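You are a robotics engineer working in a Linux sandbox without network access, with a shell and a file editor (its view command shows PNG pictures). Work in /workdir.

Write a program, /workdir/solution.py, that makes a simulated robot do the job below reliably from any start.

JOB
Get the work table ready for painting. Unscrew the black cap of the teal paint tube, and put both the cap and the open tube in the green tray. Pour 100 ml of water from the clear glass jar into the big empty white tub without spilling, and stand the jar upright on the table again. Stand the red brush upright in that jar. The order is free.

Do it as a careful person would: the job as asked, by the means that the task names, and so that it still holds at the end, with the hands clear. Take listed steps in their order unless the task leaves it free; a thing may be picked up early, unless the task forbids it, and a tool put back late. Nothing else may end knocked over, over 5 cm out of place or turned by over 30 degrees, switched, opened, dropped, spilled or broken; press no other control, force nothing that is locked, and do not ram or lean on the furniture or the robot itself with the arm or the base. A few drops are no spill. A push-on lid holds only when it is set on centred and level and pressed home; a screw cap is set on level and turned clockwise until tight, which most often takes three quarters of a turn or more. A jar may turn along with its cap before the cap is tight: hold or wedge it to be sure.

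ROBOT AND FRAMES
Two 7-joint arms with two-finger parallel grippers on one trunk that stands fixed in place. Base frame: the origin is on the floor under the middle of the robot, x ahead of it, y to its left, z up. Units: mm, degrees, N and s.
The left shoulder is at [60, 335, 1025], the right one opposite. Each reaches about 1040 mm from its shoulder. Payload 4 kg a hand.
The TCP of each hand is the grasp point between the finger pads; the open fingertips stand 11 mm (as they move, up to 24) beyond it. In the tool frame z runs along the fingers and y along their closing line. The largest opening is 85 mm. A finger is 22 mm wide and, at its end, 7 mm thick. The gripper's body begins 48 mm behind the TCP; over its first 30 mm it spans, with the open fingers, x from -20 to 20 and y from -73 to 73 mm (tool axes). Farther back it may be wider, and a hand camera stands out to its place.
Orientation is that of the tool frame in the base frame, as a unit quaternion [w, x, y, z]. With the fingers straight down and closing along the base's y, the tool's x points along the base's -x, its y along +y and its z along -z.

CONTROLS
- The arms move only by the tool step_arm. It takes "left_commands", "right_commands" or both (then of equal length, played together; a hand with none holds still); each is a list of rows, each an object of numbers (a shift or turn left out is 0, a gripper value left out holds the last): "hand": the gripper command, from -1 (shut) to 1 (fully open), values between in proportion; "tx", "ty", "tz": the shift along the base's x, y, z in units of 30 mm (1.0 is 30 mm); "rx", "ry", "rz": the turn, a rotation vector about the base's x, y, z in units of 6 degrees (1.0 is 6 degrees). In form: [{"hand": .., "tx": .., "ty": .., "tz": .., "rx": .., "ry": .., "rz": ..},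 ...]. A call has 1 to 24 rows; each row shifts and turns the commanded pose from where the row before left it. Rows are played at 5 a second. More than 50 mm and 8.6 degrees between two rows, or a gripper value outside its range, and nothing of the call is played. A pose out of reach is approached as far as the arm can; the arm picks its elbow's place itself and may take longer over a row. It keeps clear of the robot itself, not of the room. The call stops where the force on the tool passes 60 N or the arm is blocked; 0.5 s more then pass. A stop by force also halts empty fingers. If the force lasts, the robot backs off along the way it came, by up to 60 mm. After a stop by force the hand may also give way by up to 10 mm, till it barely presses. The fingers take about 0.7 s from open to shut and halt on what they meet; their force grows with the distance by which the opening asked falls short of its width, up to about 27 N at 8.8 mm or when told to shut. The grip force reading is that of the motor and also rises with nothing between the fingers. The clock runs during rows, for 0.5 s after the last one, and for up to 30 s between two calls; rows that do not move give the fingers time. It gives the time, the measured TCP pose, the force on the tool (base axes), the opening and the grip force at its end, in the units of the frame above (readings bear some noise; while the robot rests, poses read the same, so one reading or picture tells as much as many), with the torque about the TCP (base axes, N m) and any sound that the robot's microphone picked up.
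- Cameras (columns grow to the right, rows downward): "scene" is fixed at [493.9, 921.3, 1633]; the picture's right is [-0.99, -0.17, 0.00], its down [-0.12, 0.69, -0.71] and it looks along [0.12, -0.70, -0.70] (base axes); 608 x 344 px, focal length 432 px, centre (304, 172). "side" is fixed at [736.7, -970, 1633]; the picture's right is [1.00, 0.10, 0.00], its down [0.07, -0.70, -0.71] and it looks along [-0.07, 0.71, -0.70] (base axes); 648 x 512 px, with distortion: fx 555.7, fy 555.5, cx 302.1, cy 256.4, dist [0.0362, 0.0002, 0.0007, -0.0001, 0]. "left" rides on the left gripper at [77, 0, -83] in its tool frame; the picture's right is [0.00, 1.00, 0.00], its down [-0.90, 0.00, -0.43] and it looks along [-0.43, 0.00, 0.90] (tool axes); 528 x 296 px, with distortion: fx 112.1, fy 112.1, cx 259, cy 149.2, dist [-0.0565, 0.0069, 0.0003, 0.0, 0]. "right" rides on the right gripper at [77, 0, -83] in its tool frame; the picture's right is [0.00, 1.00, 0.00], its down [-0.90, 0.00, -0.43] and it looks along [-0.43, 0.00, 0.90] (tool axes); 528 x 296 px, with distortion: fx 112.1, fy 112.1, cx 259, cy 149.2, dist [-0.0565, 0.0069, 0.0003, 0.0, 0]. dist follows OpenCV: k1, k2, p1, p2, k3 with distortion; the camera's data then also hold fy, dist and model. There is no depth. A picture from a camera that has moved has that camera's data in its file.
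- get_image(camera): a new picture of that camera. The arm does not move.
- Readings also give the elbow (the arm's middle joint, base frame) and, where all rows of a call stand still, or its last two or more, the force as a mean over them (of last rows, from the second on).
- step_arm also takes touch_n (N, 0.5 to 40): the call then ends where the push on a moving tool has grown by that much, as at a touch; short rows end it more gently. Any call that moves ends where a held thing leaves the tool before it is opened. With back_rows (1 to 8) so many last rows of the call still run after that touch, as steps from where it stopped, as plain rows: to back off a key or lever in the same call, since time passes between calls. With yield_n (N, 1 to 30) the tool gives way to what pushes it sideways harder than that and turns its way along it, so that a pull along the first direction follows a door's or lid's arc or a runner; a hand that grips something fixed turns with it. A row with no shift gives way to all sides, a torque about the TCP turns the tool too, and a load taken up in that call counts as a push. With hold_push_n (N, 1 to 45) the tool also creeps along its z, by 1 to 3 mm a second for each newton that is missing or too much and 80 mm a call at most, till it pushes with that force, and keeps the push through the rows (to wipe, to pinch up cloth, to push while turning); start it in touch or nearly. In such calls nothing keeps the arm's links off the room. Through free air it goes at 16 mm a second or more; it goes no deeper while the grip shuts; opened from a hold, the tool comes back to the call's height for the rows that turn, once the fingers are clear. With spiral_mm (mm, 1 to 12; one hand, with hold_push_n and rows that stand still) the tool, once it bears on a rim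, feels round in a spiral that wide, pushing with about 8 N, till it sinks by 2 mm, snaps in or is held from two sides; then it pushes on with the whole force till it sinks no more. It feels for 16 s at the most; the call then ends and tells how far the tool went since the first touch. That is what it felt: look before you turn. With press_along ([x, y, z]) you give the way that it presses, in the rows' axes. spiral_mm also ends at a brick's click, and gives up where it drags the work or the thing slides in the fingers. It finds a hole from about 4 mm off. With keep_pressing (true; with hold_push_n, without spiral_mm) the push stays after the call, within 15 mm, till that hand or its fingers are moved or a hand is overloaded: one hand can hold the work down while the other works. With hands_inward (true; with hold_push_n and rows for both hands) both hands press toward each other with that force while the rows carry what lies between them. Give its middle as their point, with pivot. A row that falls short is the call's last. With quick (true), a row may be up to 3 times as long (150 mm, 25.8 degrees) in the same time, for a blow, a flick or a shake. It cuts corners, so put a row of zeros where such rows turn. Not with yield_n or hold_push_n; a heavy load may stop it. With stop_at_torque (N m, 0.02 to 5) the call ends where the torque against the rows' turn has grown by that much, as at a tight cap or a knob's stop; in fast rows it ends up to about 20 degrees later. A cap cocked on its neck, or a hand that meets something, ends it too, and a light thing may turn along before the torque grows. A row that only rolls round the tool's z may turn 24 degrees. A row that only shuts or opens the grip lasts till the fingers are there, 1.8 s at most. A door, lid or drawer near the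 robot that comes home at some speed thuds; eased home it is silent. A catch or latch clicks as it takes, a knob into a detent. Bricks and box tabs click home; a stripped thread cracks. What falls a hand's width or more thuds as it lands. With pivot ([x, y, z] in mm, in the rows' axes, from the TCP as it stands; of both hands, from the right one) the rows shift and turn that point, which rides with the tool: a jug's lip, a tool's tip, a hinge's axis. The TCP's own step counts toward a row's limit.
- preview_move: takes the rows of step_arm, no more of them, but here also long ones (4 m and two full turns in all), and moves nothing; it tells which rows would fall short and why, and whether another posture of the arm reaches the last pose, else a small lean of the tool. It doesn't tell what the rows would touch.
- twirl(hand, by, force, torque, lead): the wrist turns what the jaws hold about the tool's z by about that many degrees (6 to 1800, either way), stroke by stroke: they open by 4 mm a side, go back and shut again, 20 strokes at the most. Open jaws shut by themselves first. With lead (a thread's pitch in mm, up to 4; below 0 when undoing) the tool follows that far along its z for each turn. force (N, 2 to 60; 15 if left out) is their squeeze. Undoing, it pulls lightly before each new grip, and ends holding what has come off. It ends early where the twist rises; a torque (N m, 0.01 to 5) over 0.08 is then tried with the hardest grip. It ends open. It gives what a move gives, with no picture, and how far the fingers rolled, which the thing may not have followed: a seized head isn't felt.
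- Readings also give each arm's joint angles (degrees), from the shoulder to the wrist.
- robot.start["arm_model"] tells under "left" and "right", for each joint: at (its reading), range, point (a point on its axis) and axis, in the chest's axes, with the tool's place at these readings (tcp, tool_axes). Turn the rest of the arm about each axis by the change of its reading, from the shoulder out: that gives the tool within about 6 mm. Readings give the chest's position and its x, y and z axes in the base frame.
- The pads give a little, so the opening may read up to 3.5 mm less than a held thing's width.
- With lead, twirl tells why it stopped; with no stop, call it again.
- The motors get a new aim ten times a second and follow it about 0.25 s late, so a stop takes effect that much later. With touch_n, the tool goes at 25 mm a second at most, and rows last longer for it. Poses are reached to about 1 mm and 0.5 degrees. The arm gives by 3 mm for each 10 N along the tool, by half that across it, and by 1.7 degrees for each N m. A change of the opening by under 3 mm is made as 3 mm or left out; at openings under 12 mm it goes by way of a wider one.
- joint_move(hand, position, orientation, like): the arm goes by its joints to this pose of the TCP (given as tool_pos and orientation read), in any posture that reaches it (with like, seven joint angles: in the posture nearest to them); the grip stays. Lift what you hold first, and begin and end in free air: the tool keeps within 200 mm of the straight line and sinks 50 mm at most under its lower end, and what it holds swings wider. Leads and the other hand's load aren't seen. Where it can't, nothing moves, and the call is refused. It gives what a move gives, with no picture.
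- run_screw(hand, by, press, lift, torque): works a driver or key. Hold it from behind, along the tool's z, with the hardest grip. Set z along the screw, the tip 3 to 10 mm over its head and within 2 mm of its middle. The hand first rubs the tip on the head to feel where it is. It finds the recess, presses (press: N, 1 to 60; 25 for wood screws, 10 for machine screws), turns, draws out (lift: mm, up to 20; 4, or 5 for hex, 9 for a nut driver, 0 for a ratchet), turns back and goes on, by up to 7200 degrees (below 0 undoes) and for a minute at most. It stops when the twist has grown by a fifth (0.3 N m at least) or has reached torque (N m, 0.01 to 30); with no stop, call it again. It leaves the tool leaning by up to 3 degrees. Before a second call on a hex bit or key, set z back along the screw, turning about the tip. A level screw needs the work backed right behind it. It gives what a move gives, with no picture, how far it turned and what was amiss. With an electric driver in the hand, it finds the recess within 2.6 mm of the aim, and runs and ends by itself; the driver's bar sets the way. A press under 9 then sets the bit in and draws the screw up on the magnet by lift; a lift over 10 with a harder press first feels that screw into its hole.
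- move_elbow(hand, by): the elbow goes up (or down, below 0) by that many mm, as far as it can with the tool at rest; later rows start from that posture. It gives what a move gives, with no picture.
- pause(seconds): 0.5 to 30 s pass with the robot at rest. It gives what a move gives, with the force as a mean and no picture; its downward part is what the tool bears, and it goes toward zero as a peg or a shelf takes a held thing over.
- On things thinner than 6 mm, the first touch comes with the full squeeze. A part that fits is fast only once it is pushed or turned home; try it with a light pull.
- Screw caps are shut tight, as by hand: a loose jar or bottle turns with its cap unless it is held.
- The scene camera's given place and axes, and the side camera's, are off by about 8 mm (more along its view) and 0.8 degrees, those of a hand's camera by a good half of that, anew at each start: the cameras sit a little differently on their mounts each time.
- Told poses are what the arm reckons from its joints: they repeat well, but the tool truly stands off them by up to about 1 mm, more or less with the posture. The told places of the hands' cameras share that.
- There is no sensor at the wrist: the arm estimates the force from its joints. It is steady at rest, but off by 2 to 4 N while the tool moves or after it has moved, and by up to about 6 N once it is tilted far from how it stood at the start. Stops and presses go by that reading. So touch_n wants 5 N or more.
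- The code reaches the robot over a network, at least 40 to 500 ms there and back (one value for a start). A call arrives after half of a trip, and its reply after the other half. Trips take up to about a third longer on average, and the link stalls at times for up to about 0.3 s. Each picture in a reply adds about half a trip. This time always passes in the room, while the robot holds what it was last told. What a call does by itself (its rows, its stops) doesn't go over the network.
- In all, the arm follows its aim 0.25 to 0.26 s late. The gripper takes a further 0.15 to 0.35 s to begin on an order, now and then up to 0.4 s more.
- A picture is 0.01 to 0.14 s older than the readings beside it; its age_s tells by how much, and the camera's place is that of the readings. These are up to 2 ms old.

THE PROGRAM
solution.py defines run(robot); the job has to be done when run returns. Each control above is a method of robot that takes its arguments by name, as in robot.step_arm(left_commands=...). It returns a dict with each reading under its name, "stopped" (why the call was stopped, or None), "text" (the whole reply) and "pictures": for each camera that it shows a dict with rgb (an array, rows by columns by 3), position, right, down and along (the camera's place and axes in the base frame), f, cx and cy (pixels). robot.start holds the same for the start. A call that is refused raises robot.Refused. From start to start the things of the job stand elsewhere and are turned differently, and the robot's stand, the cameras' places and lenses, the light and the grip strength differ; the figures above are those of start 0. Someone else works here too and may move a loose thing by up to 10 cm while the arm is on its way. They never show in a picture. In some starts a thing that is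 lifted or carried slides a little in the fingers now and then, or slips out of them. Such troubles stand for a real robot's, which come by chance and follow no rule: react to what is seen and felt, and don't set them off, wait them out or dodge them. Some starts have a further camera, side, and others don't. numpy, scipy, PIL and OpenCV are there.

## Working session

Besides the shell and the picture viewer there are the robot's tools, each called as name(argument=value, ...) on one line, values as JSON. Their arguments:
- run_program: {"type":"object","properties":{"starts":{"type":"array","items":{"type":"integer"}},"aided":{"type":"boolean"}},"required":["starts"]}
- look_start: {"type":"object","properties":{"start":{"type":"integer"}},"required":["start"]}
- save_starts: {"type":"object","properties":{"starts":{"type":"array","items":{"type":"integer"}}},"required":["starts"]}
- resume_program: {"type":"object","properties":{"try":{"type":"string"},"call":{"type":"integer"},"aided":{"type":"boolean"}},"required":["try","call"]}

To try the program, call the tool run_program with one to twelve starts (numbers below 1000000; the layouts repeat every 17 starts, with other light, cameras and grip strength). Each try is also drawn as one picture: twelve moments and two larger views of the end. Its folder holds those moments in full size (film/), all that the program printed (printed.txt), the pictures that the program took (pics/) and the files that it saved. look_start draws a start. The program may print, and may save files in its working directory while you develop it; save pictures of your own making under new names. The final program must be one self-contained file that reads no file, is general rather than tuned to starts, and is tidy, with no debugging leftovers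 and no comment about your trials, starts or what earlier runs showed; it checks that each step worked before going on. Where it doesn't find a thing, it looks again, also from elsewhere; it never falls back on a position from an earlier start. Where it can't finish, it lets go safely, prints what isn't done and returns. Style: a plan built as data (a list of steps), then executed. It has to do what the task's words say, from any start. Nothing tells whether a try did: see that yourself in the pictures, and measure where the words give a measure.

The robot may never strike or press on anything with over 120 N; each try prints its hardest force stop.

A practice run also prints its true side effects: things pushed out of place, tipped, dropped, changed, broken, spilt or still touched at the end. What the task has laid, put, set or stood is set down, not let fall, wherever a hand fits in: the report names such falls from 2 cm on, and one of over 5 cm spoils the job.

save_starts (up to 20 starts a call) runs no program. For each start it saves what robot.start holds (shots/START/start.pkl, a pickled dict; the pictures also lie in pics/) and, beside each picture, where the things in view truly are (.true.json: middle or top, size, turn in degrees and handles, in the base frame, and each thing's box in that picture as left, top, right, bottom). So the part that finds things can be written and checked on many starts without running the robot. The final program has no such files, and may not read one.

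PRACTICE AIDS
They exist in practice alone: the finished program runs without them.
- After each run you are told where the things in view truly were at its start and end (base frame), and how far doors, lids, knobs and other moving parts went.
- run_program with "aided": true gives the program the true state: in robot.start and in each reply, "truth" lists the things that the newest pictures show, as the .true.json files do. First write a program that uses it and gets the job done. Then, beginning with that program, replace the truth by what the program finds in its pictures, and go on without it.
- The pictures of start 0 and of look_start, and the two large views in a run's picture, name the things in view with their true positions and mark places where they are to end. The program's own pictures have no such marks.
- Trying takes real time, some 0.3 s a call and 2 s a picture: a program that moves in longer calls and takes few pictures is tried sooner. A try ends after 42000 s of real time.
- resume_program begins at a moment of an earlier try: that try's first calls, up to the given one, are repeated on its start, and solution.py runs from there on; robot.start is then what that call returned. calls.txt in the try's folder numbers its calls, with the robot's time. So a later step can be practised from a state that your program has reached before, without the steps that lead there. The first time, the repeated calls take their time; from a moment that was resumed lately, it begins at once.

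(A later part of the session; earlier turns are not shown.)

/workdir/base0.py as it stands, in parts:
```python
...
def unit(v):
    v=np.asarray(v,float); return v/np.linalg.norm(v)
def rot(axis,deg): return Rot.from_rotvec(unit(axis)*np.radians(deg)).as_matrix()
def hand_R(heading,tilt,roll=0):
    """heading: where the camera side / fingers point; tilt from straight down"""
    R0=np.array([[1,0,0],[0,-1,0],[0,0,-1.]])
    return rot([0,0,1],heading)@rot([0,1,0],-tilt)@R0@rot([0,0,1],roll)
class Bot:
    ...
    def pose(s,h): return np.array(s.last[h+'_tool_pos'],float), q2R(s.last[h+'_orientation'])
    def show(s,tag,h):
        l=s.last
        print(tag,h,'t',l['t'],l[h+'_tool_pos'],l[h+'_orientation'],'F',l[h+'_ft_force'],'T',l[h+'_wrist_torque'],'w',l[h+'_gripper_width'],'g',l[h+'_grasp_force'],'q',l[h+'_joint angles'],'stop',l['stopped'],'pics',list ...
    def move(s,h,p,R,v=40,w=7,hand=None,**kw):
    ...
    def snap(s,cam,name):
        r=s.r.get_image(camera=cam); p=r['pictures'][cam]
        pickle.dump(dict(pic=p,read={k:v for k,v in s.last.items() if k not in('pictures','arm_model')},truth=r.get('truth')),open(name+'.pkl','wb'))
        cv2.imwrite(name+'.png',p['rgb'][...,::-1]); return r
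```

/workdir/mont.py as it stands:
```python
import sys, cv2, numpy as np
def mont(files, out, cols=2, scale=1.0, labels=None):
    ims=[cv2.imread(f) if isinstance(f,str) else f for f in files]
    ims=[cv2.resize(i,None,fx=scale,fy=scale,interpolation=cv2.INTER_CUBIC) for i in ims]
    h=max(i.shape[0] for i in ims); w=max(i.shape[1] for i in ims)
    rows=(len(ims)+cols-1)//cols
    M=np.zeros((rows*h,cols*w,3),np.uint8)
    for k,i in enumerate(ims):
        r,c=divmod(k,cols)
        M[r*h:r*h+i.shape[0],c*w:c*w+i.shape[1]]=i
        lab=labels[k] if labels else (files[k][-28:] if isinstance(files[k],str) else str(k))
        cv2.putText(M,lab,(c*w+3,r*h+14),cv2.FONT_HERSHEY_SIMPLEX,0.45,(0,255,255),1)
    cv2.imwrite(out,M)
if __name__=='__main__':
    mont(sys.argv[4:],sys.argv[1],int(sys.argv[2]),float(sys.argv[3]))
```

View /workdir/v/a.png

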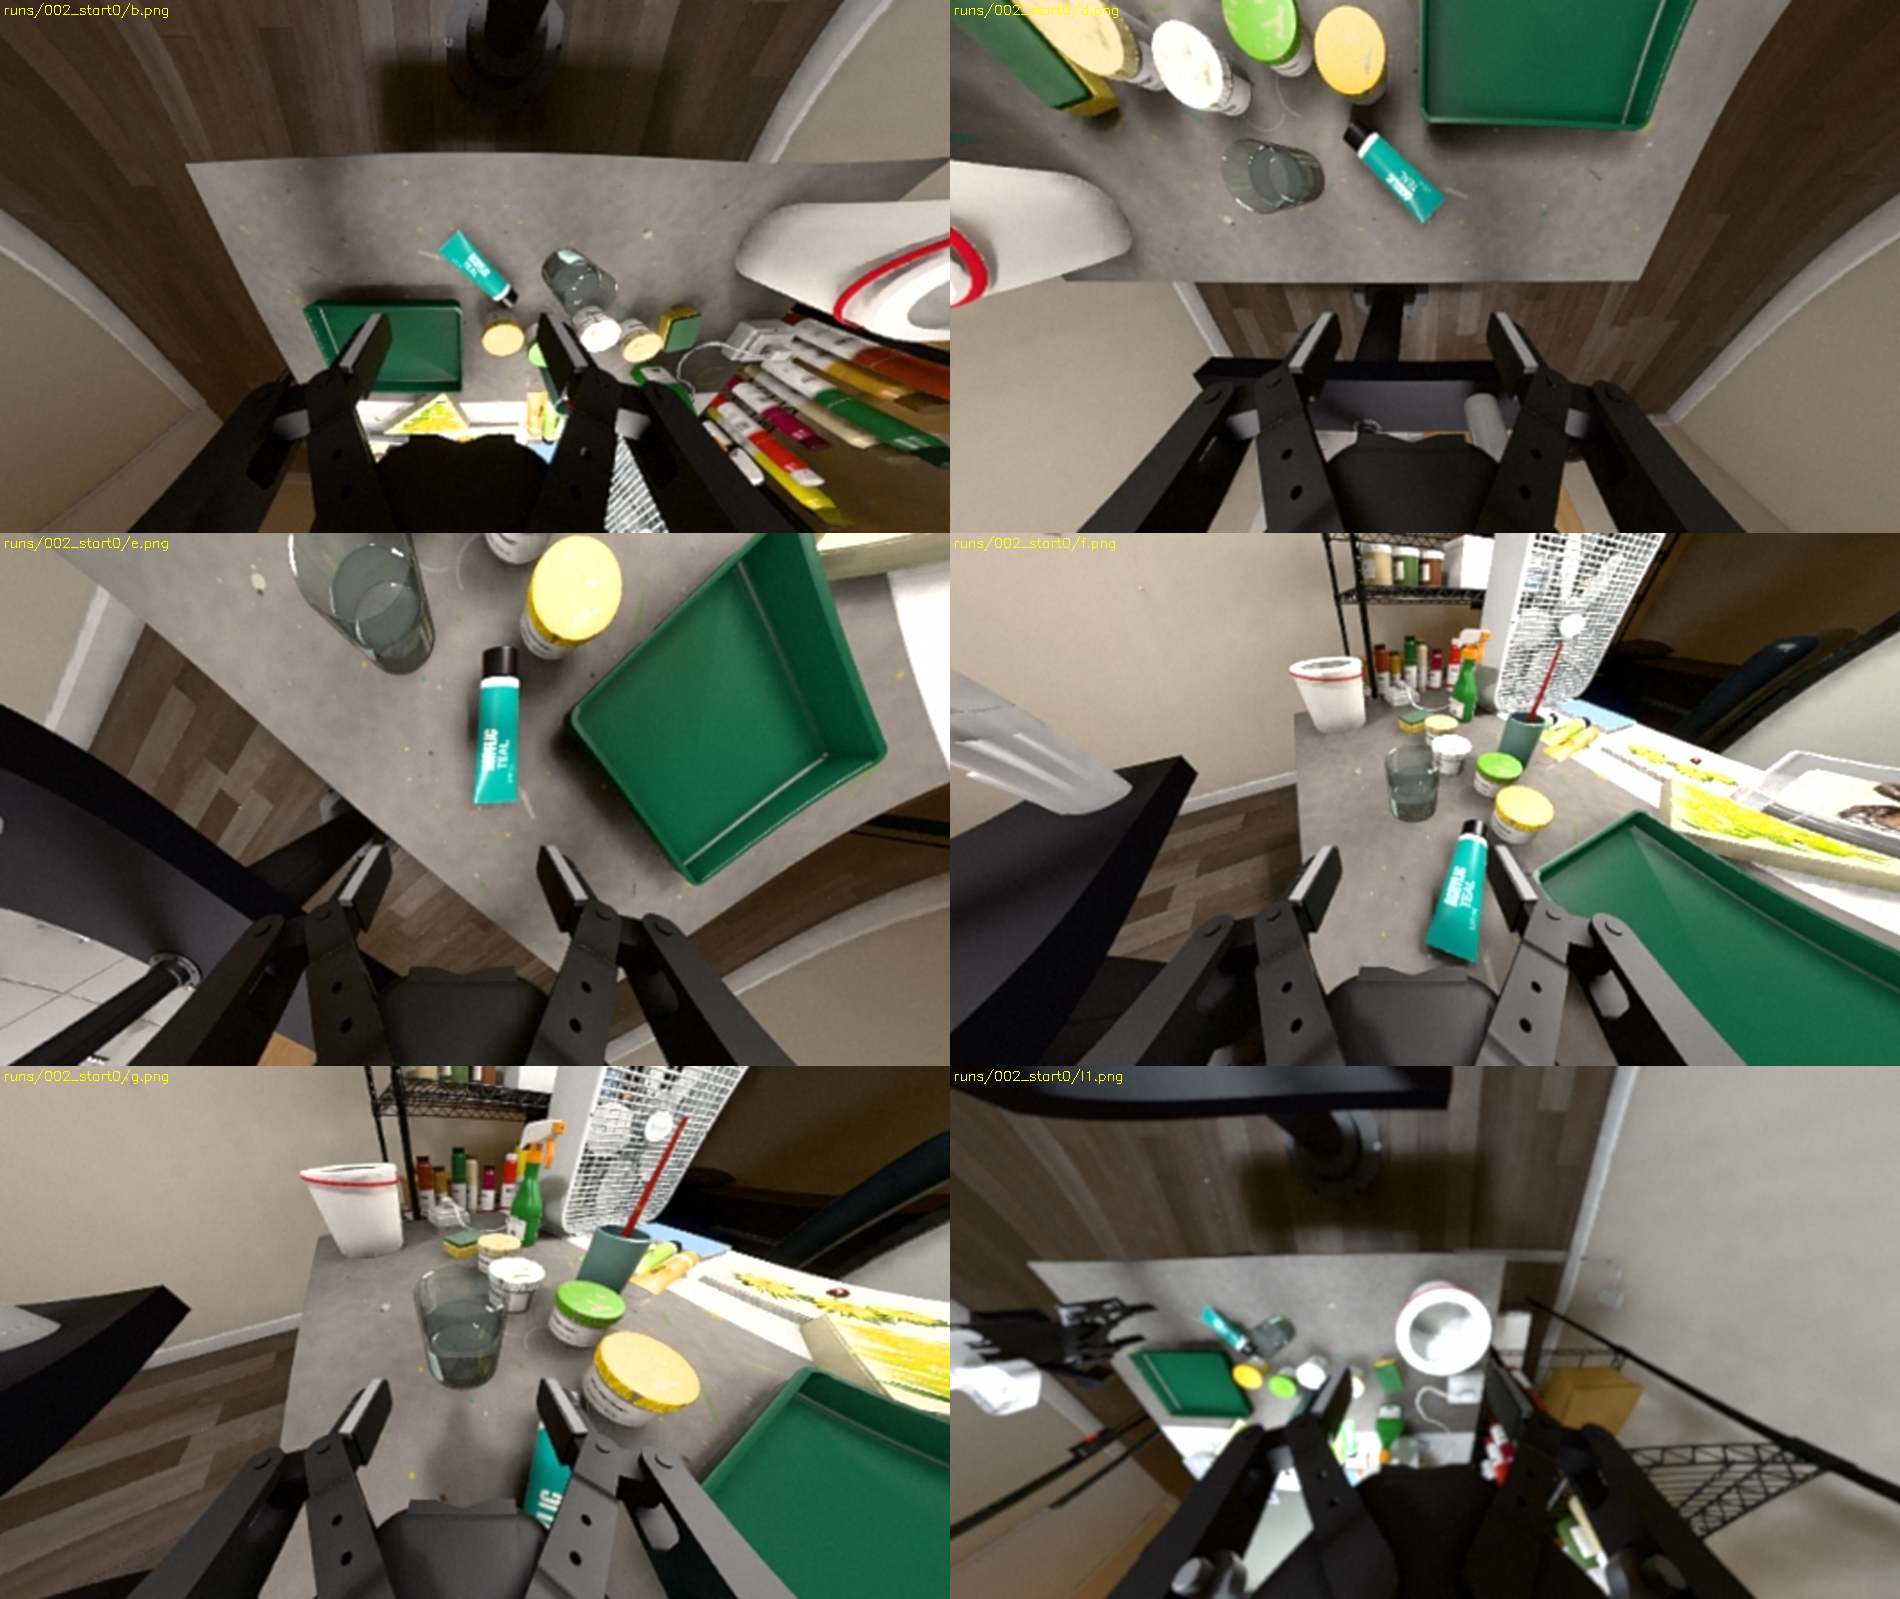

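```bash
cd /workdir; cat > kin.py <<'E'
from base0 import *
class Kin:
    def __init__(s,start,h):
        m=start['arm_model'][h]; s.at=np.array(m['at']); s.rng=np.array(m['range'])
        o=np.array(start['chest position']); s.P=np.array(m['point'])+o; s.A=np.array([unit(a) for a in m['axis']])
        s.tcp=np.array(m['tcp'])+o; s.R=Rot.from_matrix(np.array(m['tool_axes']).T).as_matrix()
    def fk(s,q):
        R=np.eye(3); t=np.zeros(3); P=[];A=[]
        for i in range(7):
            P.append(R@s.P[i]+t); A.append(R@s.A[i])
            Ri=cv2.Rodrigues(s.A[i]*np.radians(q[i]-s.at[i]))[0]
            t=t+R@(s.P[i]-Ri@s.P[i]); R=R@Ri
        return R@s.tcp+t,R@s.R,np.array(P),np.array(A)
    def ik(s,p,R,q0,it=100,pref=None):
        q=np.array(q0,float)
        for k in range(it):
            x,Rx,P,A=s.fk(q)
            e=np.r_[p-x,300*cv2.Rodrigues(R@Rx.T)[0].ravel()]
            if np.linalg.norm(e)<0.2 and (pref is None or k>30): break
            J=np.vstack([np.cross(A,x-P).T,300*A.T])
            Ji=J.T@np.linalg.inv(J@J.T+100*np.eye(6))
            dq=np.degrees(Ji@e)
            if pref is not None and k<30: dq+=0.3*(np.eye(7)-Ji@J)@(pref-q)
            dq*=min(1,10/max(1e-9,np.abs(dq).max()))
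            q=np.clip(q+dq,s.rng[:,0],s.rng[:,1])
        return q,np.linalg.norm(e),P
if __name__=='__main__':
    st=pickle.load(open('shots/0/start.pkl','rb'))
    K={h:Kin(st,h) for h in('left','right')}
    print(K['right'].fk([-39.8, 90.4, -70.2, 109.6, -6.0, -6.2, 101.4])[:3])
    def path(h,wps,q):
        k=K[h]; p,R=k.fk(q)[:2]
        for (p1,R1) in wps:
            rv=Rot.from_matrix(R1@R.T).as_rotvec(); worst=0
            for a in np.linspace(0,1,15)[1:]:
                q,e,P=k.ik(p+(np.array(p1)-p)*a,Rot.from_rotvec(rv*a).as_matrix()@R,q); worst=max(worst,e)
            p,R=np.array(p1,float),R1
            print(h,p1,q.round(0),round(worst,1),'elbow',P[3].round(0),'wrist',P[5].round(0))
        return q
    q=path('right',[([560,-150,1000],hand_R(180,0)),([560,-150,1000],hand_R(90,0)),([560,-150,1000],hand_R(0,0)),([560,-150,900],hand_R(45,10)),([560,-150,900],hand_R(65,70)),([600,-60,830],hand_R(65,70))],K['right'].at)
    print()
    q=path('right',[([560,-150,1000],hand_R(45,0)),([610,-100,766],hand_R(45,35)),([500,-80,950],hand_R(90,55)),([800,-330,770],hand_R(0,35)),([394,-150,800],hand_R(90,75)),([394,-48,800],hand_R(90,75)),([438,331,980],hand_R(65,75))],K['right'].at)
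    q=path('left',[([500,200,1050],hand_R(-90,0)),([500,60,1000],hand_R(-90,70)),([730,-210,770],hand_R(-40,45)),([650,-340,770],hand_R(-48,45))],K['left'].at)
E
python3 kin.py
```

```text
(array([600.23, -59.81, 829.84]), array([[ 0.14,  0.9 ,  0.4 ],
       [ 0.31, -0.43,  0.85],
       [ 0.94,  0.  , -0.34]]), array([[  60.  , -330.  ,  896.4 ],
       [  56.57, -334.17, 1024.8 ],
       [ 214.14, -473.73, 1023.39],
       [ 377.16, -606.69, 1027.89],
       [ 442.74, -418.04,  967.85],
       [ 475.43, -322.99,  934.48],
       [ 543.  , -180.55,  877.9 ]]))
right [560, -150, 1000] [  4.  35. -29.  70.  17.  79. 148.] 0.2 elbow [ 301. -318. 1369.] wrist [ 560. -150. 1309.]
right [560, -150, 1000] [15. 33. -8. 70.  4. 77. 67.] 0.1 elbow [ 280. -275. 1379.] wrist [ 560. -150. 1310.]
right [560, -150, 1000] [ 27.  32.  13.  71.  -7.  77. -14.] 0.1 elbow [ 265. -233. 1379.] wrist [ 560. -150. 1310.]
right [560, -150, 900] [16. 32. -1. 92. -5. 47. 31.] 0.2 elbow [ 276. -273. 1381.] wrist [ 522. -188. 1205.]
right [560, -150, 900] [-54.  79. -72. 117. -19.   5. 109.] 0.1 elbow [ 291. -670. 1114.] wrist [ 437. -414. 1006.]
right [600, -60, 830] [-40.  91. -71. 109. -16.  -6. 112.] 0.1 elbow [ 376. -608. 1025.] wrist [ 477. -324.  936.]

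right [560, -150, 1000] [18. 32. -3. 71.  2. 77. 24.] 0.0 elbow [ 276. -266. 1380.] wrist [ 560. -150. 1309.]
right [610, -100, 766] [ -4.  52. -27. 108.  -8.  -6.  45.] 0.0 elbow [ 388. -361. 1286.] wrist [ 484. -226. 1019.]
right [500, -80, 950] [-41.  62. -75. 104.   9.  34.  72.] 0.0 elbow [ 332. -580. 1226.] wrist [ 500. -334. 1127.]
right [800, -330, 770] [  2.  57.   4.  81. -23.   8.  21.] 0.1 elbow [ 411. -322. 1256.] wrist [ 622. -330. 1023.]
right [394, -150, 800] [-66. 106. -72. 118.  38.  35.  81.] 0.2 elbow [ 215. -705.  914.] wrist [ 394. -449.  880.]
right [394, -48, 800] [-49. 103. -68. 121.  42.  14.  74.] 0.1 elbow [ 320. -648.  933.] wrist [ 394. -347.  880.]
right [438, 331, 980] [ 22.  64. -62. 102. -14. -45.  62.] 0.0 elbow [ 411. -195. 1214.] wrist [ 312.   60. 1060.]
left [500, 200, 1050] [  7.  22. -14.  79.   5.  79.  69.] 0.1 elbow [ 214.  317. 1416.] wrist [ 500.  200. 1360.]
left [500, 60, 1000] [-28.  44. -39. 106. -59.  54. 133.] 0.0 elbow [ 314.  473. 1328.] wrist [ 500.  351. 1106.]
left [730, -210, 770] [  34.   69.  -10.   58. -145.   -9.  153.] 0.2 elbow [ 388.  114. 1176.] wrist [562. -69. 989.]
left [650, -340, 770] [  44.   74.  -14.   47. -145.  -17.  155.] 0.1 elbow [ 355.   53. 1142.] wrist [ 503. -177.  989.]
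```

```bash
cd /workdir; cat base0.py > solution.py; cat >> solution.py <<'E'

def T(r,name):
    for t in r['truth']:
        if t['name']==name: return t
def run(robot):
    b=Bot(robot)
    def grip(h,w,n=1):
        b.last=robot.step_arm(**{h+'_commands':[dict(hand=float(np.clip(w/42.5-1,-1,1)))]*n}); b.show('grip %g'%w,h)
    def truth(cam,name):
        r=b.snap(cam,name)
        for n in('paint tube','tube cap'): print('   ',name,T(r,n))
        return r
    c=np.array(T(robot.start,'paint tube')['centre'])
    d=unit([1,1,0]); g=c+35*d; g[2]=766
    R=hand_R(45,35)
    b.move('right',g+[0,0,200],hand_R(90,0))
    b.move('right',g-60*R[:,2],R,hand=0.6); b.show('pre','right'); truth('right','a')
    b.move('right',g,R,v=15); b.show('at','right'); truth('right','b')
    for w in(50,44,40,37,34,30,25): grip('right',w)
    truth('right','c')
    b.move('right',g+[0,0,80],R,v=15); b.show('up','right'); truth('right','d')
    b.move('left',[500,250,1100],hand_R(-90,0)) if 0 else None
    b.move('left',[500,250,1100],hand_R(-135,0)); 
    b.move('left',[500,120,1010],hand_R(-90,70)); b.show('l','left')
    Rp=hand_R(90,55); P=np.array([500,-80,950.])
    b.move('right',P,Rp); b.show('present','right'); truth('right','e'); r=truth('left','f'); truth('side','f_side')
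    cap=np.array(T(r,'tube cap')['centre']); ax=rot([1,0,0],24.5)@[0,1,0]
    RL=hand_R(-90,90-24.5)
    grip('left',55)
    b.move('left',cap+ax*50,RL); b.show('lpre','left'); truth('left','g'); truth('right','h')
    b.move('left',cap+ax*12,RL,v=8); b.show('lat','left'); truth('left','i'); truth('right','j'); truth('side','j_side')
    b.last=robot.twirl(hand='left',by=-720,lead=-3,force=25); print(b.last['text']); truth('left','k'); truth('right','l'); truth('side','l_side')
E
```

```text
(no output)
```

run_program(starts=[0], aided=true)

```text
start 0: the program ran to its end; ended at 67 s after 33 calls; force stops 0; side effects: tube teal is still touched; tube teal/cap is still touched; picture: runs/003_start0/film.png
truly, at the start (base frame, mm): paint tube middle [637.0, -127.0, 754.0], turned 90.0 degrees; letter tray middle [830.0, -310.0, 757.0], turned 90.0 degrees; rinsing jar middle [639.0, 29.0, 790.0], turned 139.0 degrees; mixing tub middle [586.0, 449.0, 819.0], turned -42.0 degrees; work table top [850.0, 0.0, 740.0], turned 0.0 degrees; flat brush middle [921.0, 70.0, 855.0], turned 110.0 degrees
truly, at the end (base frame, mm): paint tube middle [500.0, -107.0, 927.0], turned 101.0 degrees; letter tray middle [830.0, -310.0, 757.0], turned 90.0 degrees; rinsing jar middle [639.0, 29.0, 790.0], turned 139.0 degrees; mixing tub middle [586.0, 449.0, 819.0], turned -42.0 degrees; work table top [850.0, 0.0, 740.0], turned 0.0 degrees; flat brush middle [921.0, 70.0, 855.0], turned 110.0 degrees; tube cap middle [500.0, -30.0, 963.0], turned -170.0 degrees; yellow paint pot lid middle [765.0, -80.0, 789.0], turned -90.0 degrees; yellow paint pot middle [765.0, -80.0, 766.0], turned -90.0 degrees; gesso pot lid middle [760.0, 108.0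, 789.0], turned -90.0 degrees; green paint pot lid middle [800.0, 12.0, 789.0], turned -90.0 degrees; gesso pot middle [760.0, 108.0, 766.0], turned -90.0 degrees; green paint pot middle [800.0, 12.0, 766.0], turned -90.0 degrees; varnish pot lid middle [795.0, 210.0, 789.0], turned -90.0 degrees; varnish pot middle [795.0, 210.0, 766.0], turned -90.0 degrees; brush pot middle [895.0, 60.0, 792.0], turned 0.0 degrees
aw': 102.0, 'tilt': 65, 'foot_top_z': [876.0, 977.0]}
    i {'name': 'tube cap', 'centre': [500.0, -40.0, 959.0], 'size': [37.0, 37.0, 24.0], 'yaw': 102.0, 'tilt': 65, 'foot_top_z': [936.0, 982.0]}
    j {'name': 'paint tube', 'centre': [500.0, -108.0, 926.0], 'size': [38.0, 55.0, 149.0], 'yaw': 102.0, 'tilt': 65, 'foot_top_z': [876.0, 977.0]}
    j {'name': 'tube cap', 'centre': [500.0, -40.0, 959.0], 'size': [37.0, 37.0, 24.0], 'yaw': 102.0, 'tilt': 65, 'foot_top_z': [936.0, 982.0]}
    j_side {'name': 'paint tube', 'centre': [500.0, -108.0, 926.0], 'size': [38.0, 55.0, 149.0], 'yaw': 102.0, 'tilt': 65, 'foot_top_z': [876.0, 977.0]}
    j_side {'name': 'tube cap', 'centre': [500.0, -40.0, 959.0], 'size': [37.0, 37.0, 24.0], 'yaw': 102.0, 'tilt': 65, 'foot_top_z': [936.0, 982.0]}
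t: 65.5
left_tool_pos: [500.2, -19.9, 968.6]
left_orientation: [-0.092, -0.146, 0.828, -0.534]
left_ft_force: [0.4, -1.9, 0.4]
left_wrist_torque: [0.1, -0.03, -0.2]
left_gripper_width: 37.0
left_grasp_force: 26.9
left_joint angles: [2.5, 39.2, -9.2, 105.9, -79.1, 60.0, -149.6]
left_elbow: [325.2, 324.0, 1351.1]
right_tool_pos: [500.2, -79.2, 950.5]
right_orientation: [-0.325, 0.629, 0.625, 0.328]
right_ft_force: [-1.4, -0.1, -1.3]
right_wrist_torque: [-0.02, -0.17, -0.23]
right_gripper_width: 37.3
right_grasp_force: 24.4
right_joint angles: [-38.6, 55.1, -65.9, 104.6, -10.2, 34.2, 89.4]
right_elbow: [321.0, -550.0, 1270.1]
chest position: [0.0, -0.0, 1024.8]
chest axes: [[1.0, 0.0, 0.0], [0.0, 1.0, 0.0], [0.0, 0.0, 1.0]]
fingers rolled: -470.0
strokes: 3
stopped: it has come off its thread and is still held
    k {'name': 'paint tube', 'centre': [500.0, -107.0, 927.0], 'size': [38.0, 55.0, 149.0], 'yaw': 101.0, 'tilt': 65, 'foot_top_z': [876.0, 978.0]}
    k {'name': 'tube cap', 'centre': [500.0, -30.0, 963.0], 'size': [37.0, 37.0, 24.0], 'yaw': -170.0, 'tilt': 66, 'foot_top_z': [936.0, 991.0]}
    l {'name': 'paint tube', 'centre': [500.0, -107.0, 927.0], 'size': [38.0, 55.0, 149.0], 'yaw': 101.0, 'tilt': 65, 'foot_top_z': [876.0, 978.0]}
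    l {'name': 'tube cap', 'centre': [500.0, -30.0, 963.0], 'size': [37.0, 37.0, 24.0], 'yaw': -170.0, 'tilt': 66, 'foot_top_z': [936.0, 991.0]}
    l_side {'name': 'paint tube', 'centre': [500.0, -107.0, 927.0], 'size': [38.0, 55.0, 149.0], 'yaw': 101.0, 'tilt': 65, 'foot_top_z': [876.0, 978.0]}
    l_side {'name': 'tube cap', 'centre': [500.0, -30.0, 963.0], 'size': [37.0, 37.0, 24.0], 'yaw': -170.0, 'tilt': 66, 'foot_top_z': [936.0, 991.0]}
```

```bash
cd /workdir; R=runs/003_start0; grep -v "^left_\|^right_\|^chest" $R/printed.txt | sed "s/'size'[^]]*\], //; s/, 'foot_top.*//" | cut -c1-210 | head -36; python3 mont.py v/a.png 3 1.25 $R/{a,b,c,e,f,g,i,j,l}.png
```

```text
pre right t 6.0 [637.8, -127.0, 814.0] [-0.114, 0.881, 0.364, 0.28] F [-0.2, 1.1, 1.0] T [-0.21, 0.11, -0.02] w 68.0 g 0.1 q [-8.2, 47.1, -27.5, 103.5, -17.4, 4.2, 55.9] stop None pics []
    a {'name': 'paint tube', 'centre': [637.0, -127.0, 754.0], 'yaw': 90.0, 'tilt': 85
    a {'name': 'tube cap', 'centre': [690.0, -73.0, 760.0], 'yaw': 90.0, 'tilt': 85
at right t 7.9 [662.0, -101.9, 765.9] [-0.113, 0.881, 0.364, 0.28] F [-1.3, 1.4, -0.7] T [-0.15, -0.26, -0.04] w 68.0 g 0.1 q [-3.8, 54.6, -25.5, 98.0, -16.8, 1.3, 55.4] stop None pics []
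    b {'name': 'paint tube', 'centre': [637.0, -127.0, 754.0], 'yaw': 90.0, 'tilt': 85
    b {'name': 'tube cap', 'centre': [690.0, -73.0, 760.0], 'yaw': 90.0, 'tilt': 85
grip 50 right t 9.8 [661.6, -102.0, 766.2] [-0.113, 0.881, 0.364, 0.28] F [-1.3, 1.7, -0.5] T [-0.19, -0.26, -0.06] w 50.2 g 0.0 q [-3.9, 54.6, -25.6, 98.1, -16.8, 1.3, 55.4] stop None pics []
grip 44 right t 11.0 [661.6, -102.0, 766.2] [-0.113, 0.881, 0.364, 0.28] F [-1.2, 1.4, -0.6] T [-0.15, -0.24, -0.04] w 43.9 g 0.0 q [-3.9, 54.6, -25.6, 98.1, -16.8, 1.3, 55.4] stop None pics []
grip 40 right t 12.3 [661.5, -102.0, 766.3] [-0.114, 0.881, 0.364, 0.28] F [-1.6, 1.4, -0.2] T [-0.14, -0.23, -0.05] w 41.2 g 2.1 q [-3.9, 54.6, -25.6, 98.1, -16.8, 1.3, 55.4] stop None pics []
grip 37 right t 13.9 [661.2, -102.0, 766.4] [-0.114, 0.881, 0.364, 0.28] F [-1.9, 1.5, -0.2] T [-0.14, -0.26, -0.08] w 39.9 g 6.4 q [-3.9, 54.5, -25.6, 98.1, -16.8, 1.3, 55.3] stop None pics []
grip 34 right t 15.0 [661.1, -102.0, 766.5] [-0.114, 0.881, 0.363, 0.28] F [-1.8, 1.4, -0.3] T [-0.15, -0.27, -0.07] w 38.9 g 12.4 q [-3.9, 54.5, -25.6, 98.2, -16.8, 1.3, 55.3] stop None pics []
grip 30 right t 16.2 [662.3, -102.1, 766.5] [-0.114, 0.881, 0.364, 0.28] F [-1.4, 0.9, -0.6] T [-0.07, -0.29, -0.06] w 37.6 g 18.8 q [-3.8, 54.5, -25.5, 98.0, -16.8, 1.4, 55.3] stop None pics []
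grip 25 right t 17.7 [661.4, -102.2, 766.4] [-0.114, 0.881, 0.364, 0.28] F [-1.9, 2.0, -0.2] T [-0.12, -0.29, -0.15] w 37.3 g 24.8 q [-3.9, 54.5, -25.6, 98.2, -16.8, 1.2, 55.3] stop None pics []
    c {'name': 'paint tube', 'centre': [638.0, -127.0, 754.0], 'yaw': 91.0, 'tilt': 85
    c {'name': 'tube cap', 'centre': [690.0, -73.0, 760.0], 'yaw': 91.0, 'tilt': 85
up right t 20.3 [662.4, -101.7, 846.3] [-0.117, 0.88, 0.368, 0.277] F [-1.9, 0.8, -2.7] T [0.09, -0.34, -0.19] w 37.3 g 25.0 q [-2.2, 44.7, -22.5, 96.2, -17.6, 12.5, 51.5] stop None pics []
    d {'name': 'paint tube', 'centre': [639.0, -127.0, 833.0], 'yaw': 94.0, 'tilt': 85
    d {'name': 'tube cap', 'centre': [691.0, -72.0, 840.0], 'yaw': 94.0, 'tilt': 85
l left t 26.1 [500.3, 120.5, 1010.2] [-0.404, -0.579, 0.581, -0.404] F [0.5, -1.7, 2.4] T [0.37, 0.04, -0.18] w 85.1 g 0.0 q [-32.0, 41.6, -32.8, 103.9, -56.3, 63.6, 132.6] stop None pics []
present right t 28.3 [499.6, -81.0, 950.7] [-0.326, 0.628, 0.626, 0.328] F [-1.6, -0.4, -2.6] T [0.12, -0.17, -0.23] w 37.3 g 24.5 q [-38.9, 55.1, -65.9, 104.7, -10.1, 34.3, 89.5] stop None pics []
    e {'name': 'paint tube', 'centre': [500.0, -109.0, 927.0], 'yaw': 102.0, 'tilt': 65
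    e {'name': 'tube cap', 'centre': [500.0, -40.0, 959.0], 'yaw': 102.0, 'tilt': 65
    f {'name': 'paint tube', 'centre': [501.0, -109.0, 927.0], 'yaw': 102.0, 'tilt': 65
    f {'name': 'tube cap', 'centre': [500.0, -40.0, 959.0], 'yaw': 102.0, 'tilt': 65
    f_side {'name': 'paint tube', 'centre': [501.0, -109.0, 927.0], 'yaw': 102.0, 'tilt': 65
    f_side {'name': 'tube cap', 'centre': [500.0, -40.0, 959.0], 'yaw': 102.0, 'tilt': 65
grip 55 left t 31.1 [500.3, 120.5, 1010.2] [-0.404, -0.579, 0.582, -0.404] F [0.4, -1.6, 1.5] T [0.24, 0.01, -0.18] w 55.1 g 0.0 q [-31.9, 41.7, -32.8, 103.8, -56.2, 63.7, 132.6] stop None pics []
lpre left t 32.5 [500.0, 5.5, 979.5] [-0.384, -0.593, 0.595, -0.383] F [-0.8, -0.9, 3.1] T [0.35, -0.03, 0.06] w 55.1 g 0.0 q [-17.3, 43.1, -34.6, 105.2, -64.3, 48.0, 132.8] stop None pics []
    g {'name': 'paint tube', 'centre': [500.0, -109.0, 927.0], 'yaw': 102.0, 'tilt': 65
    g {'name': 'tube cap', 'centre': [500.0, -40.0, 959.0], 'yaw': 102.0, 'tilt': 65
    h {'name': 'paint tube', 'centre': [500.0, -108.0, 926.0], 'yaw': 102.0, 'tilt': 65
    h {'name': 'tube cap', 'centre': [500.0, -40.0, 959.0], 'yaw': 102.0, 'tilt': 65
lat left t 35.1 [499.6, -29.2, 964.1] [0.382, 0.596, -0.593, 0.385] F [-0.8, -0.5, 3.7] T [0.46, 0.17, -0.03] w 55.1 g 0.0 q [-13.6, 45.7, -36.3, 105.4, -68.3, 42.5, 135.5] stop None pics []
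    i {'name': 'paint tube', 'centre': [500.0, -108.0, 926.0], 'yaw': 102.0, 'tilt': 65
    i {'name': 'tube cap', 'centre': [500.0, -40.0, 959.0], 'yaw': 102.0, 'tilt': 65
    j {'name': 'paint tube', 'centre': [500.0, -108.0, 926.0], 'yaw': 102.0, 'tilt': 65
```

View /workdir/v/a.png

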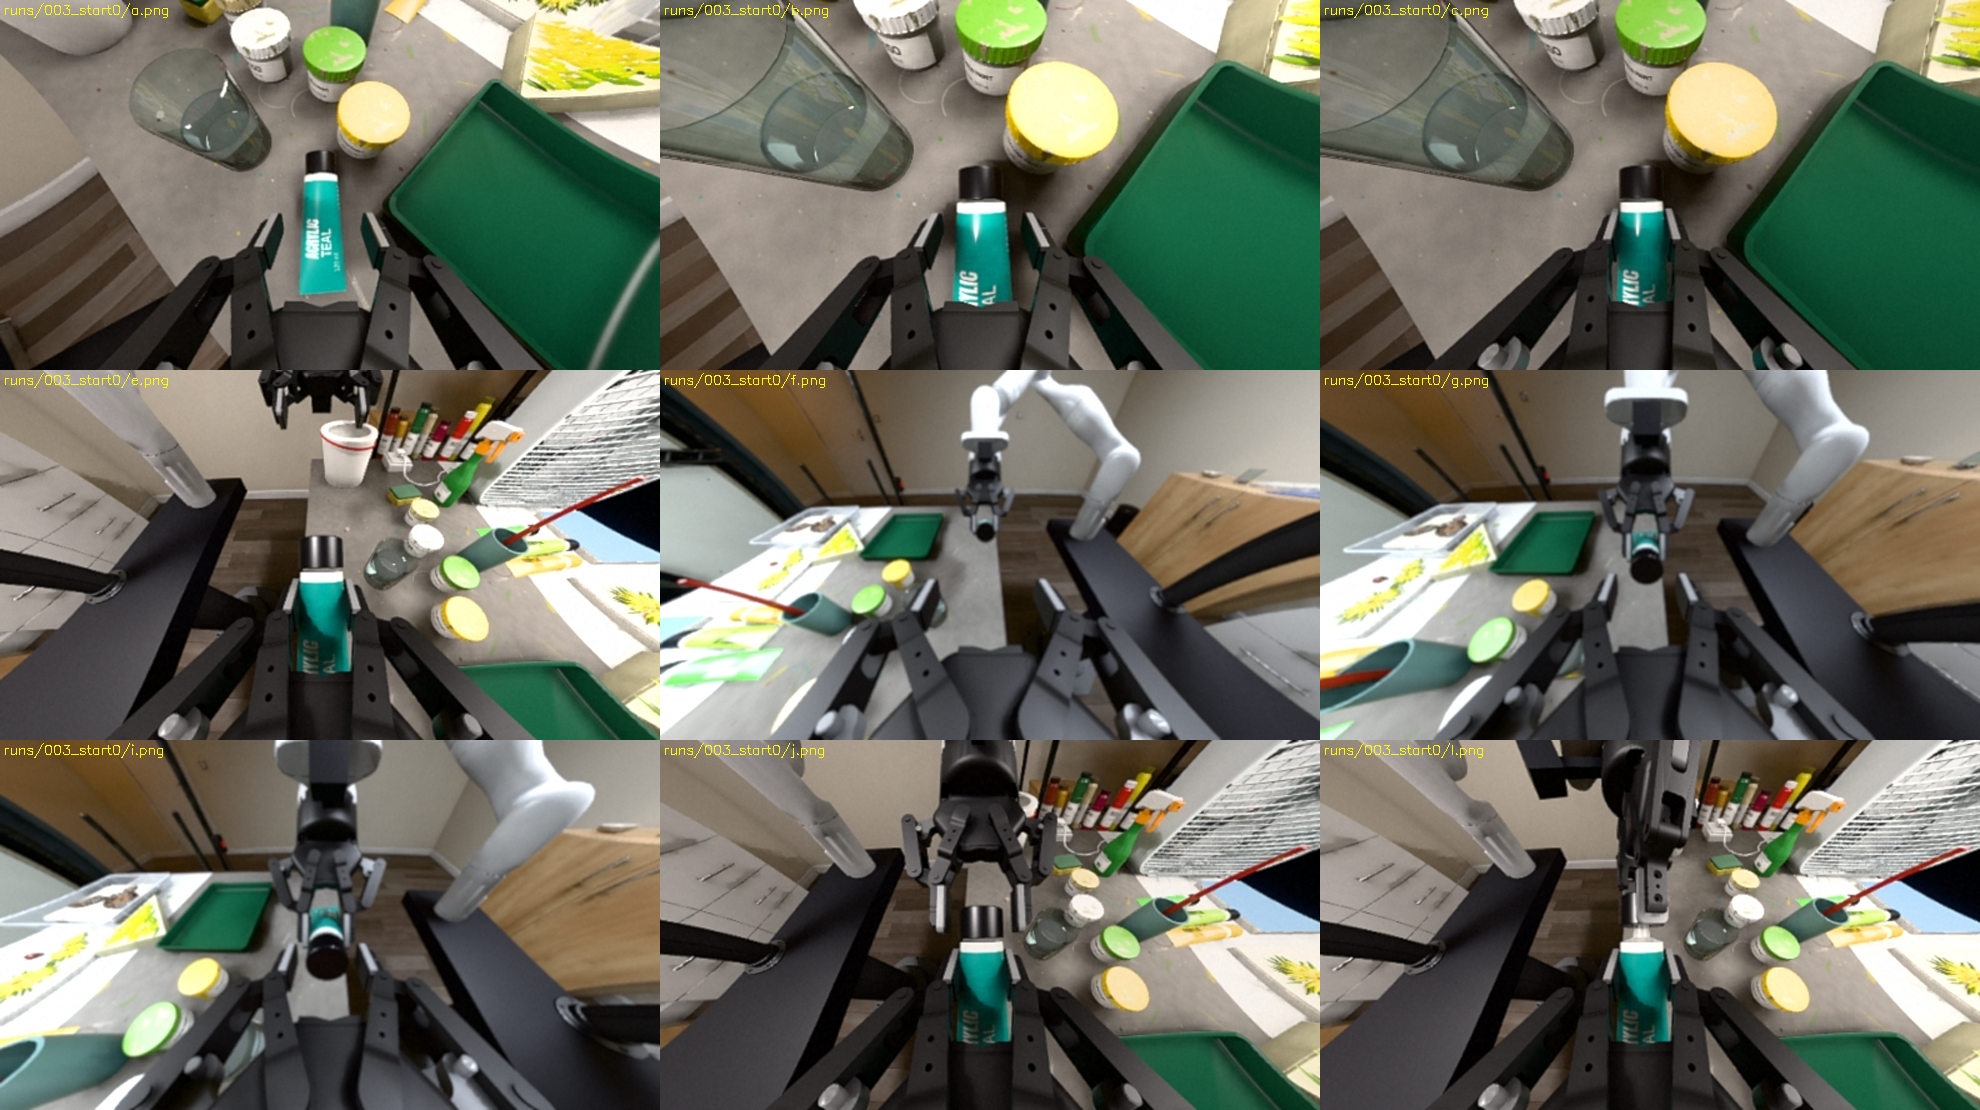

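```bash
cd /workdir; cat >> base0.py <<'E'
def T(r,name):
    for t in r.get('truth') or []:
        if t['name']==name: return {k:v for k,v in t.items() if k in('centre','yaw','tilt')}
def grip(b,h,w,n=1):
    b.last=b.r.step_arm(**{h+'_commands':[dict(hand=float(np.clip(w/42.5-1,-1,1)))]*n}); b.show('grip %g'%w,h)
def truth(b,cam,name,*names):
    r=b.snap(cam,name)
    print('   ',name,[(n,T(r,n)) for n in names])
    return r
def _show(s,tag,h):
    l=s.last
    print(tag,h,l[h+'_tool_pos'],'F',l[h+'_ft_force'],'w',l[h+'_gripper_width'],'g',l[h+'_grasp_force'],'q',np.round(l[h+'_joint angles']).astype(int),l['stopped'] or '')
Bot.show=_show
E
cat base0.py > solution.py; cat >> solution.py <<'E'
def run(robot):
    b=Bot(robot); b.last=robot.pause(seconds=0.5)
    p,R=b.pose('left'); b.move('left',p-60*R[:,2],R,v=10); b.show('back','left')
    truth(b,'right','a','paint tube','tube cap'); truth(b,'left','b')
    b.move('left',p-120*R[:,2],R@rot([0,0,1],-120)); b.move('left',p-120*R[:,2],R@rot([0,0,1],-240)); b.show('unroll','left')
    b.move('right',[800,-370,880],hand_R(0,35)); b.show('over','right')
    b.move('right',[800,-370,785],hand_R(0,35),v=15); b.show('over','right')
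    b.move('right',[800,-370,760],hand_R(0,35),v=5,touch_n=6); b.show('touch','right'); truth(b,'right','c','paint tube')
    grip(b,'right',60); truth(b,'right','d','paint tube')
    b.move('right',[780,-370,900],hand_R(0,35),v=20); truth(b,'right','e','paint tube')
    b.move('right',[450,-450,1050],hand_R(45,35))
    RL=hand_R(-40,45)
    b.move('left',[750,-225,900],RL); b.show('over','left')
    b.move('left',[750,-225,790],RL,v=15); b.move('left',[750,-225,760],RL,v=5,touch_n=6); b.show('touch','left'); truth(b,'left','f','tube cap')
    grip(b,'left',55); truth(b,'left','g','tube cap')
    b.move('left',[720,-200,900],RL,v=20); truth(b,'left','h','tube cap','paint tube')
    b.move('left',[450,300,1100],hand_R(-40,20)); b.show('away','left')
    j=np.array([639,29,792.]); R=hand_R(60,75); z=R[:,2]; f=unit([z[0],z[1],0])
    b.move('right',j-120*f+[0,0,100],R,hand=1); b.move('right',j-120*f,R,v=20); b.show('pre','right'); truth(b,'right','i','rinsing jar')
    b.move('right',j-65*f,R,v=15); truth(b,'right','j','rinsing jar')
    b.move('right',j-4*f,R,v=8); b.show('at','right'); truth(b,'right','k','rinsing jar')
    grip(b,'right',0); truth(b,'right','l','rinsing jar')
    b.move('right',j+[0,0,200],R,v=10); b.show('up','right'); truth(b,'right','m','rinsing jar')
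E
```

```text
(no output)
```

resume_program(try="003_start0", call=33, aided=true)

```text
start 0: the program ran to its end; ended at 132 s after 35 calls; force stops 0; side effects: water jar is still touched; picture: runs/004_start0/film.png
truly, at the start (base frame, mm): paint tube middle [637.0, -127.0, 754.0], turned 90.0 degrees; letter tray middle [830.0, -310.0, 757.0], turned 90.0 degrees; rinsing jar middle [639.0, 29.0, 790.0], turned 139.0 degrees; mixing tub middle [586.0, 449.0, 819.0], turned -42.0 degrees; work table top [850.0, 0.0, 740.0], turned 0.0 degrees; flat brush middle [921.0, 70.0, 855.0], turned 110.0 degrees
truly, at the end (base frame, mm): paint tube middle [769.0, -371.0, 771.0], turned 180.0 degrees; letter tray middle [831.0, -311.0, 757.0], turned 90.0 degrees; rinsing jar middle [643.0, 33.0, 990.0], turned 138.0 degrees; mixing tub middle [586.0, 449.0, 819.0], turned -42.0 degrees; work table top [850.0, 0.0, 740.0], turned 0.0 degrees; flat brush middle [921.0, 70.0, 855.0], turned 110.0 degrees; gesso pot lid middle [760.0, 108.0, 789.0], turned -90.0 degrees; green paint pot lid middle [800.0, 12.0, 789.0], turned -90.0 degrees; yellow paint pot lid middle [765.0, -80.0, 789.0], turned -90.0 degrees; gesso pot middle [760.0, 108.0, 766.0], turned -90.0 degrees; green paint pot middle [800.0, 12.0, 766.0], turned -90.0 degrees; yellow paint pot middle [765.0, -80.0, 766.0], turned -90.0 degrees; varnish pot lid middle [795.0, 210.0, 789.0], turned -90.0 degrees; brush pot middle [895.0, 60.0, 792.0], turned 0.0 degrees; varnish pot middle [795.0, 210.0, 766.0], turned -90.0 degrees; small spray bottle trigger middle [930.0, 274.0, 920.0], turned to -0.0 degrees (shut 0.0, open 20.0)
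truly, parts that move: softbox switch turns from -9 (shut) to 9 (open) degrees: 9 at the start, 9 to 9 on the way, 9 at the end; small spray bottle trigger turns from 0 (shut) to 20 (open) degrees: -0 at the start, -0 to -0 on the way, -0 at the end
0.8, -1.6] w 37.3 g 24.1 q [  0  47   8  79 -23  21  22] 
over right [800.1, -369.9, 785.2] F [-2.1, 1.2, -1.4] w 37.3 g 24.2 q [ -3  55   2  81 -24  10  26] 
touch right [800.9, -370.3, 777.6] F [-1.7, 1.4, -0.4] w 37.3 g 24.3 q [ -4  56   1  80 -23   9  26] stopped in row 5 (right hand): the force on the tool changed by as much as was asked; the commanded pose now lies on the row's line, as far along as the tool got
    c [('paint tube', {'centre': [767.0, -371.0, 772.0], 'yaw': 148.0, 'tilt': 98})]
grip 60 right [800.3, -370.4, 778.0] F [-0.5, 1.8, -1.1] w 60.1 g 0.1 q [ -4  56   1  81 -23   9  26] 
    d [('paint tube', {'centre': [767.0, -370.0, 771.0], 'yaw': 180.0, 'tilt': 98})]
    e [('paint tube', {'centre': [767.0, -370.0, 771.0], 'yaw': 180.0, 'tilt': 98})]
over left [749.9, -224.4, 901.5] F [0.1, -0.6, 1.2] w 37.0 g 27.0 q [ 53  66  44  49 -63  36  33] 
touch left [751.3, -225.4, 774.4] F [-1.1, -1.7, 2.4] w 37.0 g 26.6 q [ 50  74  34  51 -71  24  45] stopped in row 6 (left hand): the force on the tool changed by as much as was asked; the commanded pose now lies on the row's line, as far along as the tool got
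    f [('tube cap', {'centre': [758.0, -230.0, 766.0], 'yaw': -34.0, 'tilt': 45})]
grip 55 left [750.0, -225.1, 774.4] F [0.8, -2.1, 2.1] w 54.8 g 0.0 q [ 50  74  33  51 -71  24  47] 
    g [('tube cap', {'centre': [772.0, -251.0, 756.0], 'yaw': -80.0, 'tilt': 0})]
    h [('tube cap', {'centre': [772.0, -251.0, 756.0], 'yaw': -80.0, 'tilt': 0}), ('paint tube', {'centre': [769.0, -371.0, 771.0], 'yaw': 180.0, 'tilt': 97})]
away left [449.7, 301.4, 1101.6] F [0.6, -2.5, 1.4] w 54.8 g 0.0 q [ 52  -3  58 101 -14  66  50] 
pre right [578.6, -75.5, 790.9] F [-2.4, 0.6, -0.9] w 84.8 g 0.0 q [  11   69   15  116 -124   89  176] 
    i [('rinsing jar', {'centre': [639.0, 29.0, 790.0], 'yaw': 139.0, 'tilt': 0})]
    j [('rinsing jar', {'centre': [639.0, 29.0, 790.0], 'yaw': 139.0, 'tilt': 0})]
at right [637.5, 25.3, 791.4] F [-2.9, -0.3, -0.3] w 85.1 g 0.0 q [  22   69   14  104 -135   78  165] 
    k [('rinsing jar', {'centre': [639.0, 29.0, 790.0], 'yaw': 139.0, 'tilt': 0})]
grip 0 right [637.2, 25.3, 791.9] F [-3.6, -0.5, 0.6] w 77.2 g 26.7 q [  22   69   14  104 -135   78  165] 
    l [('rinsing jar', {'centre': [640.0, 29.0, 790.0], 'yaw': 138.0, 'tilt': 0})]
up right [639.7, 28.9, 992.2] F [-1.7, 0.0, -5.3] w 77.2 g 27.0 q [  25   42   17  108 -123   64  146] 
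    m [('rinsing jar', {'centre': [643.0, 33.0, 990.0], 'yaw': 138.0, 'tilt': 1})]
```

```bash
cd /workdir; R=runs/004_start0; python3 mont.py v/a.png 3 1.25 $R/{a,c,e,f,h,i,j,l,m}.png
```

```text
(no output)
```

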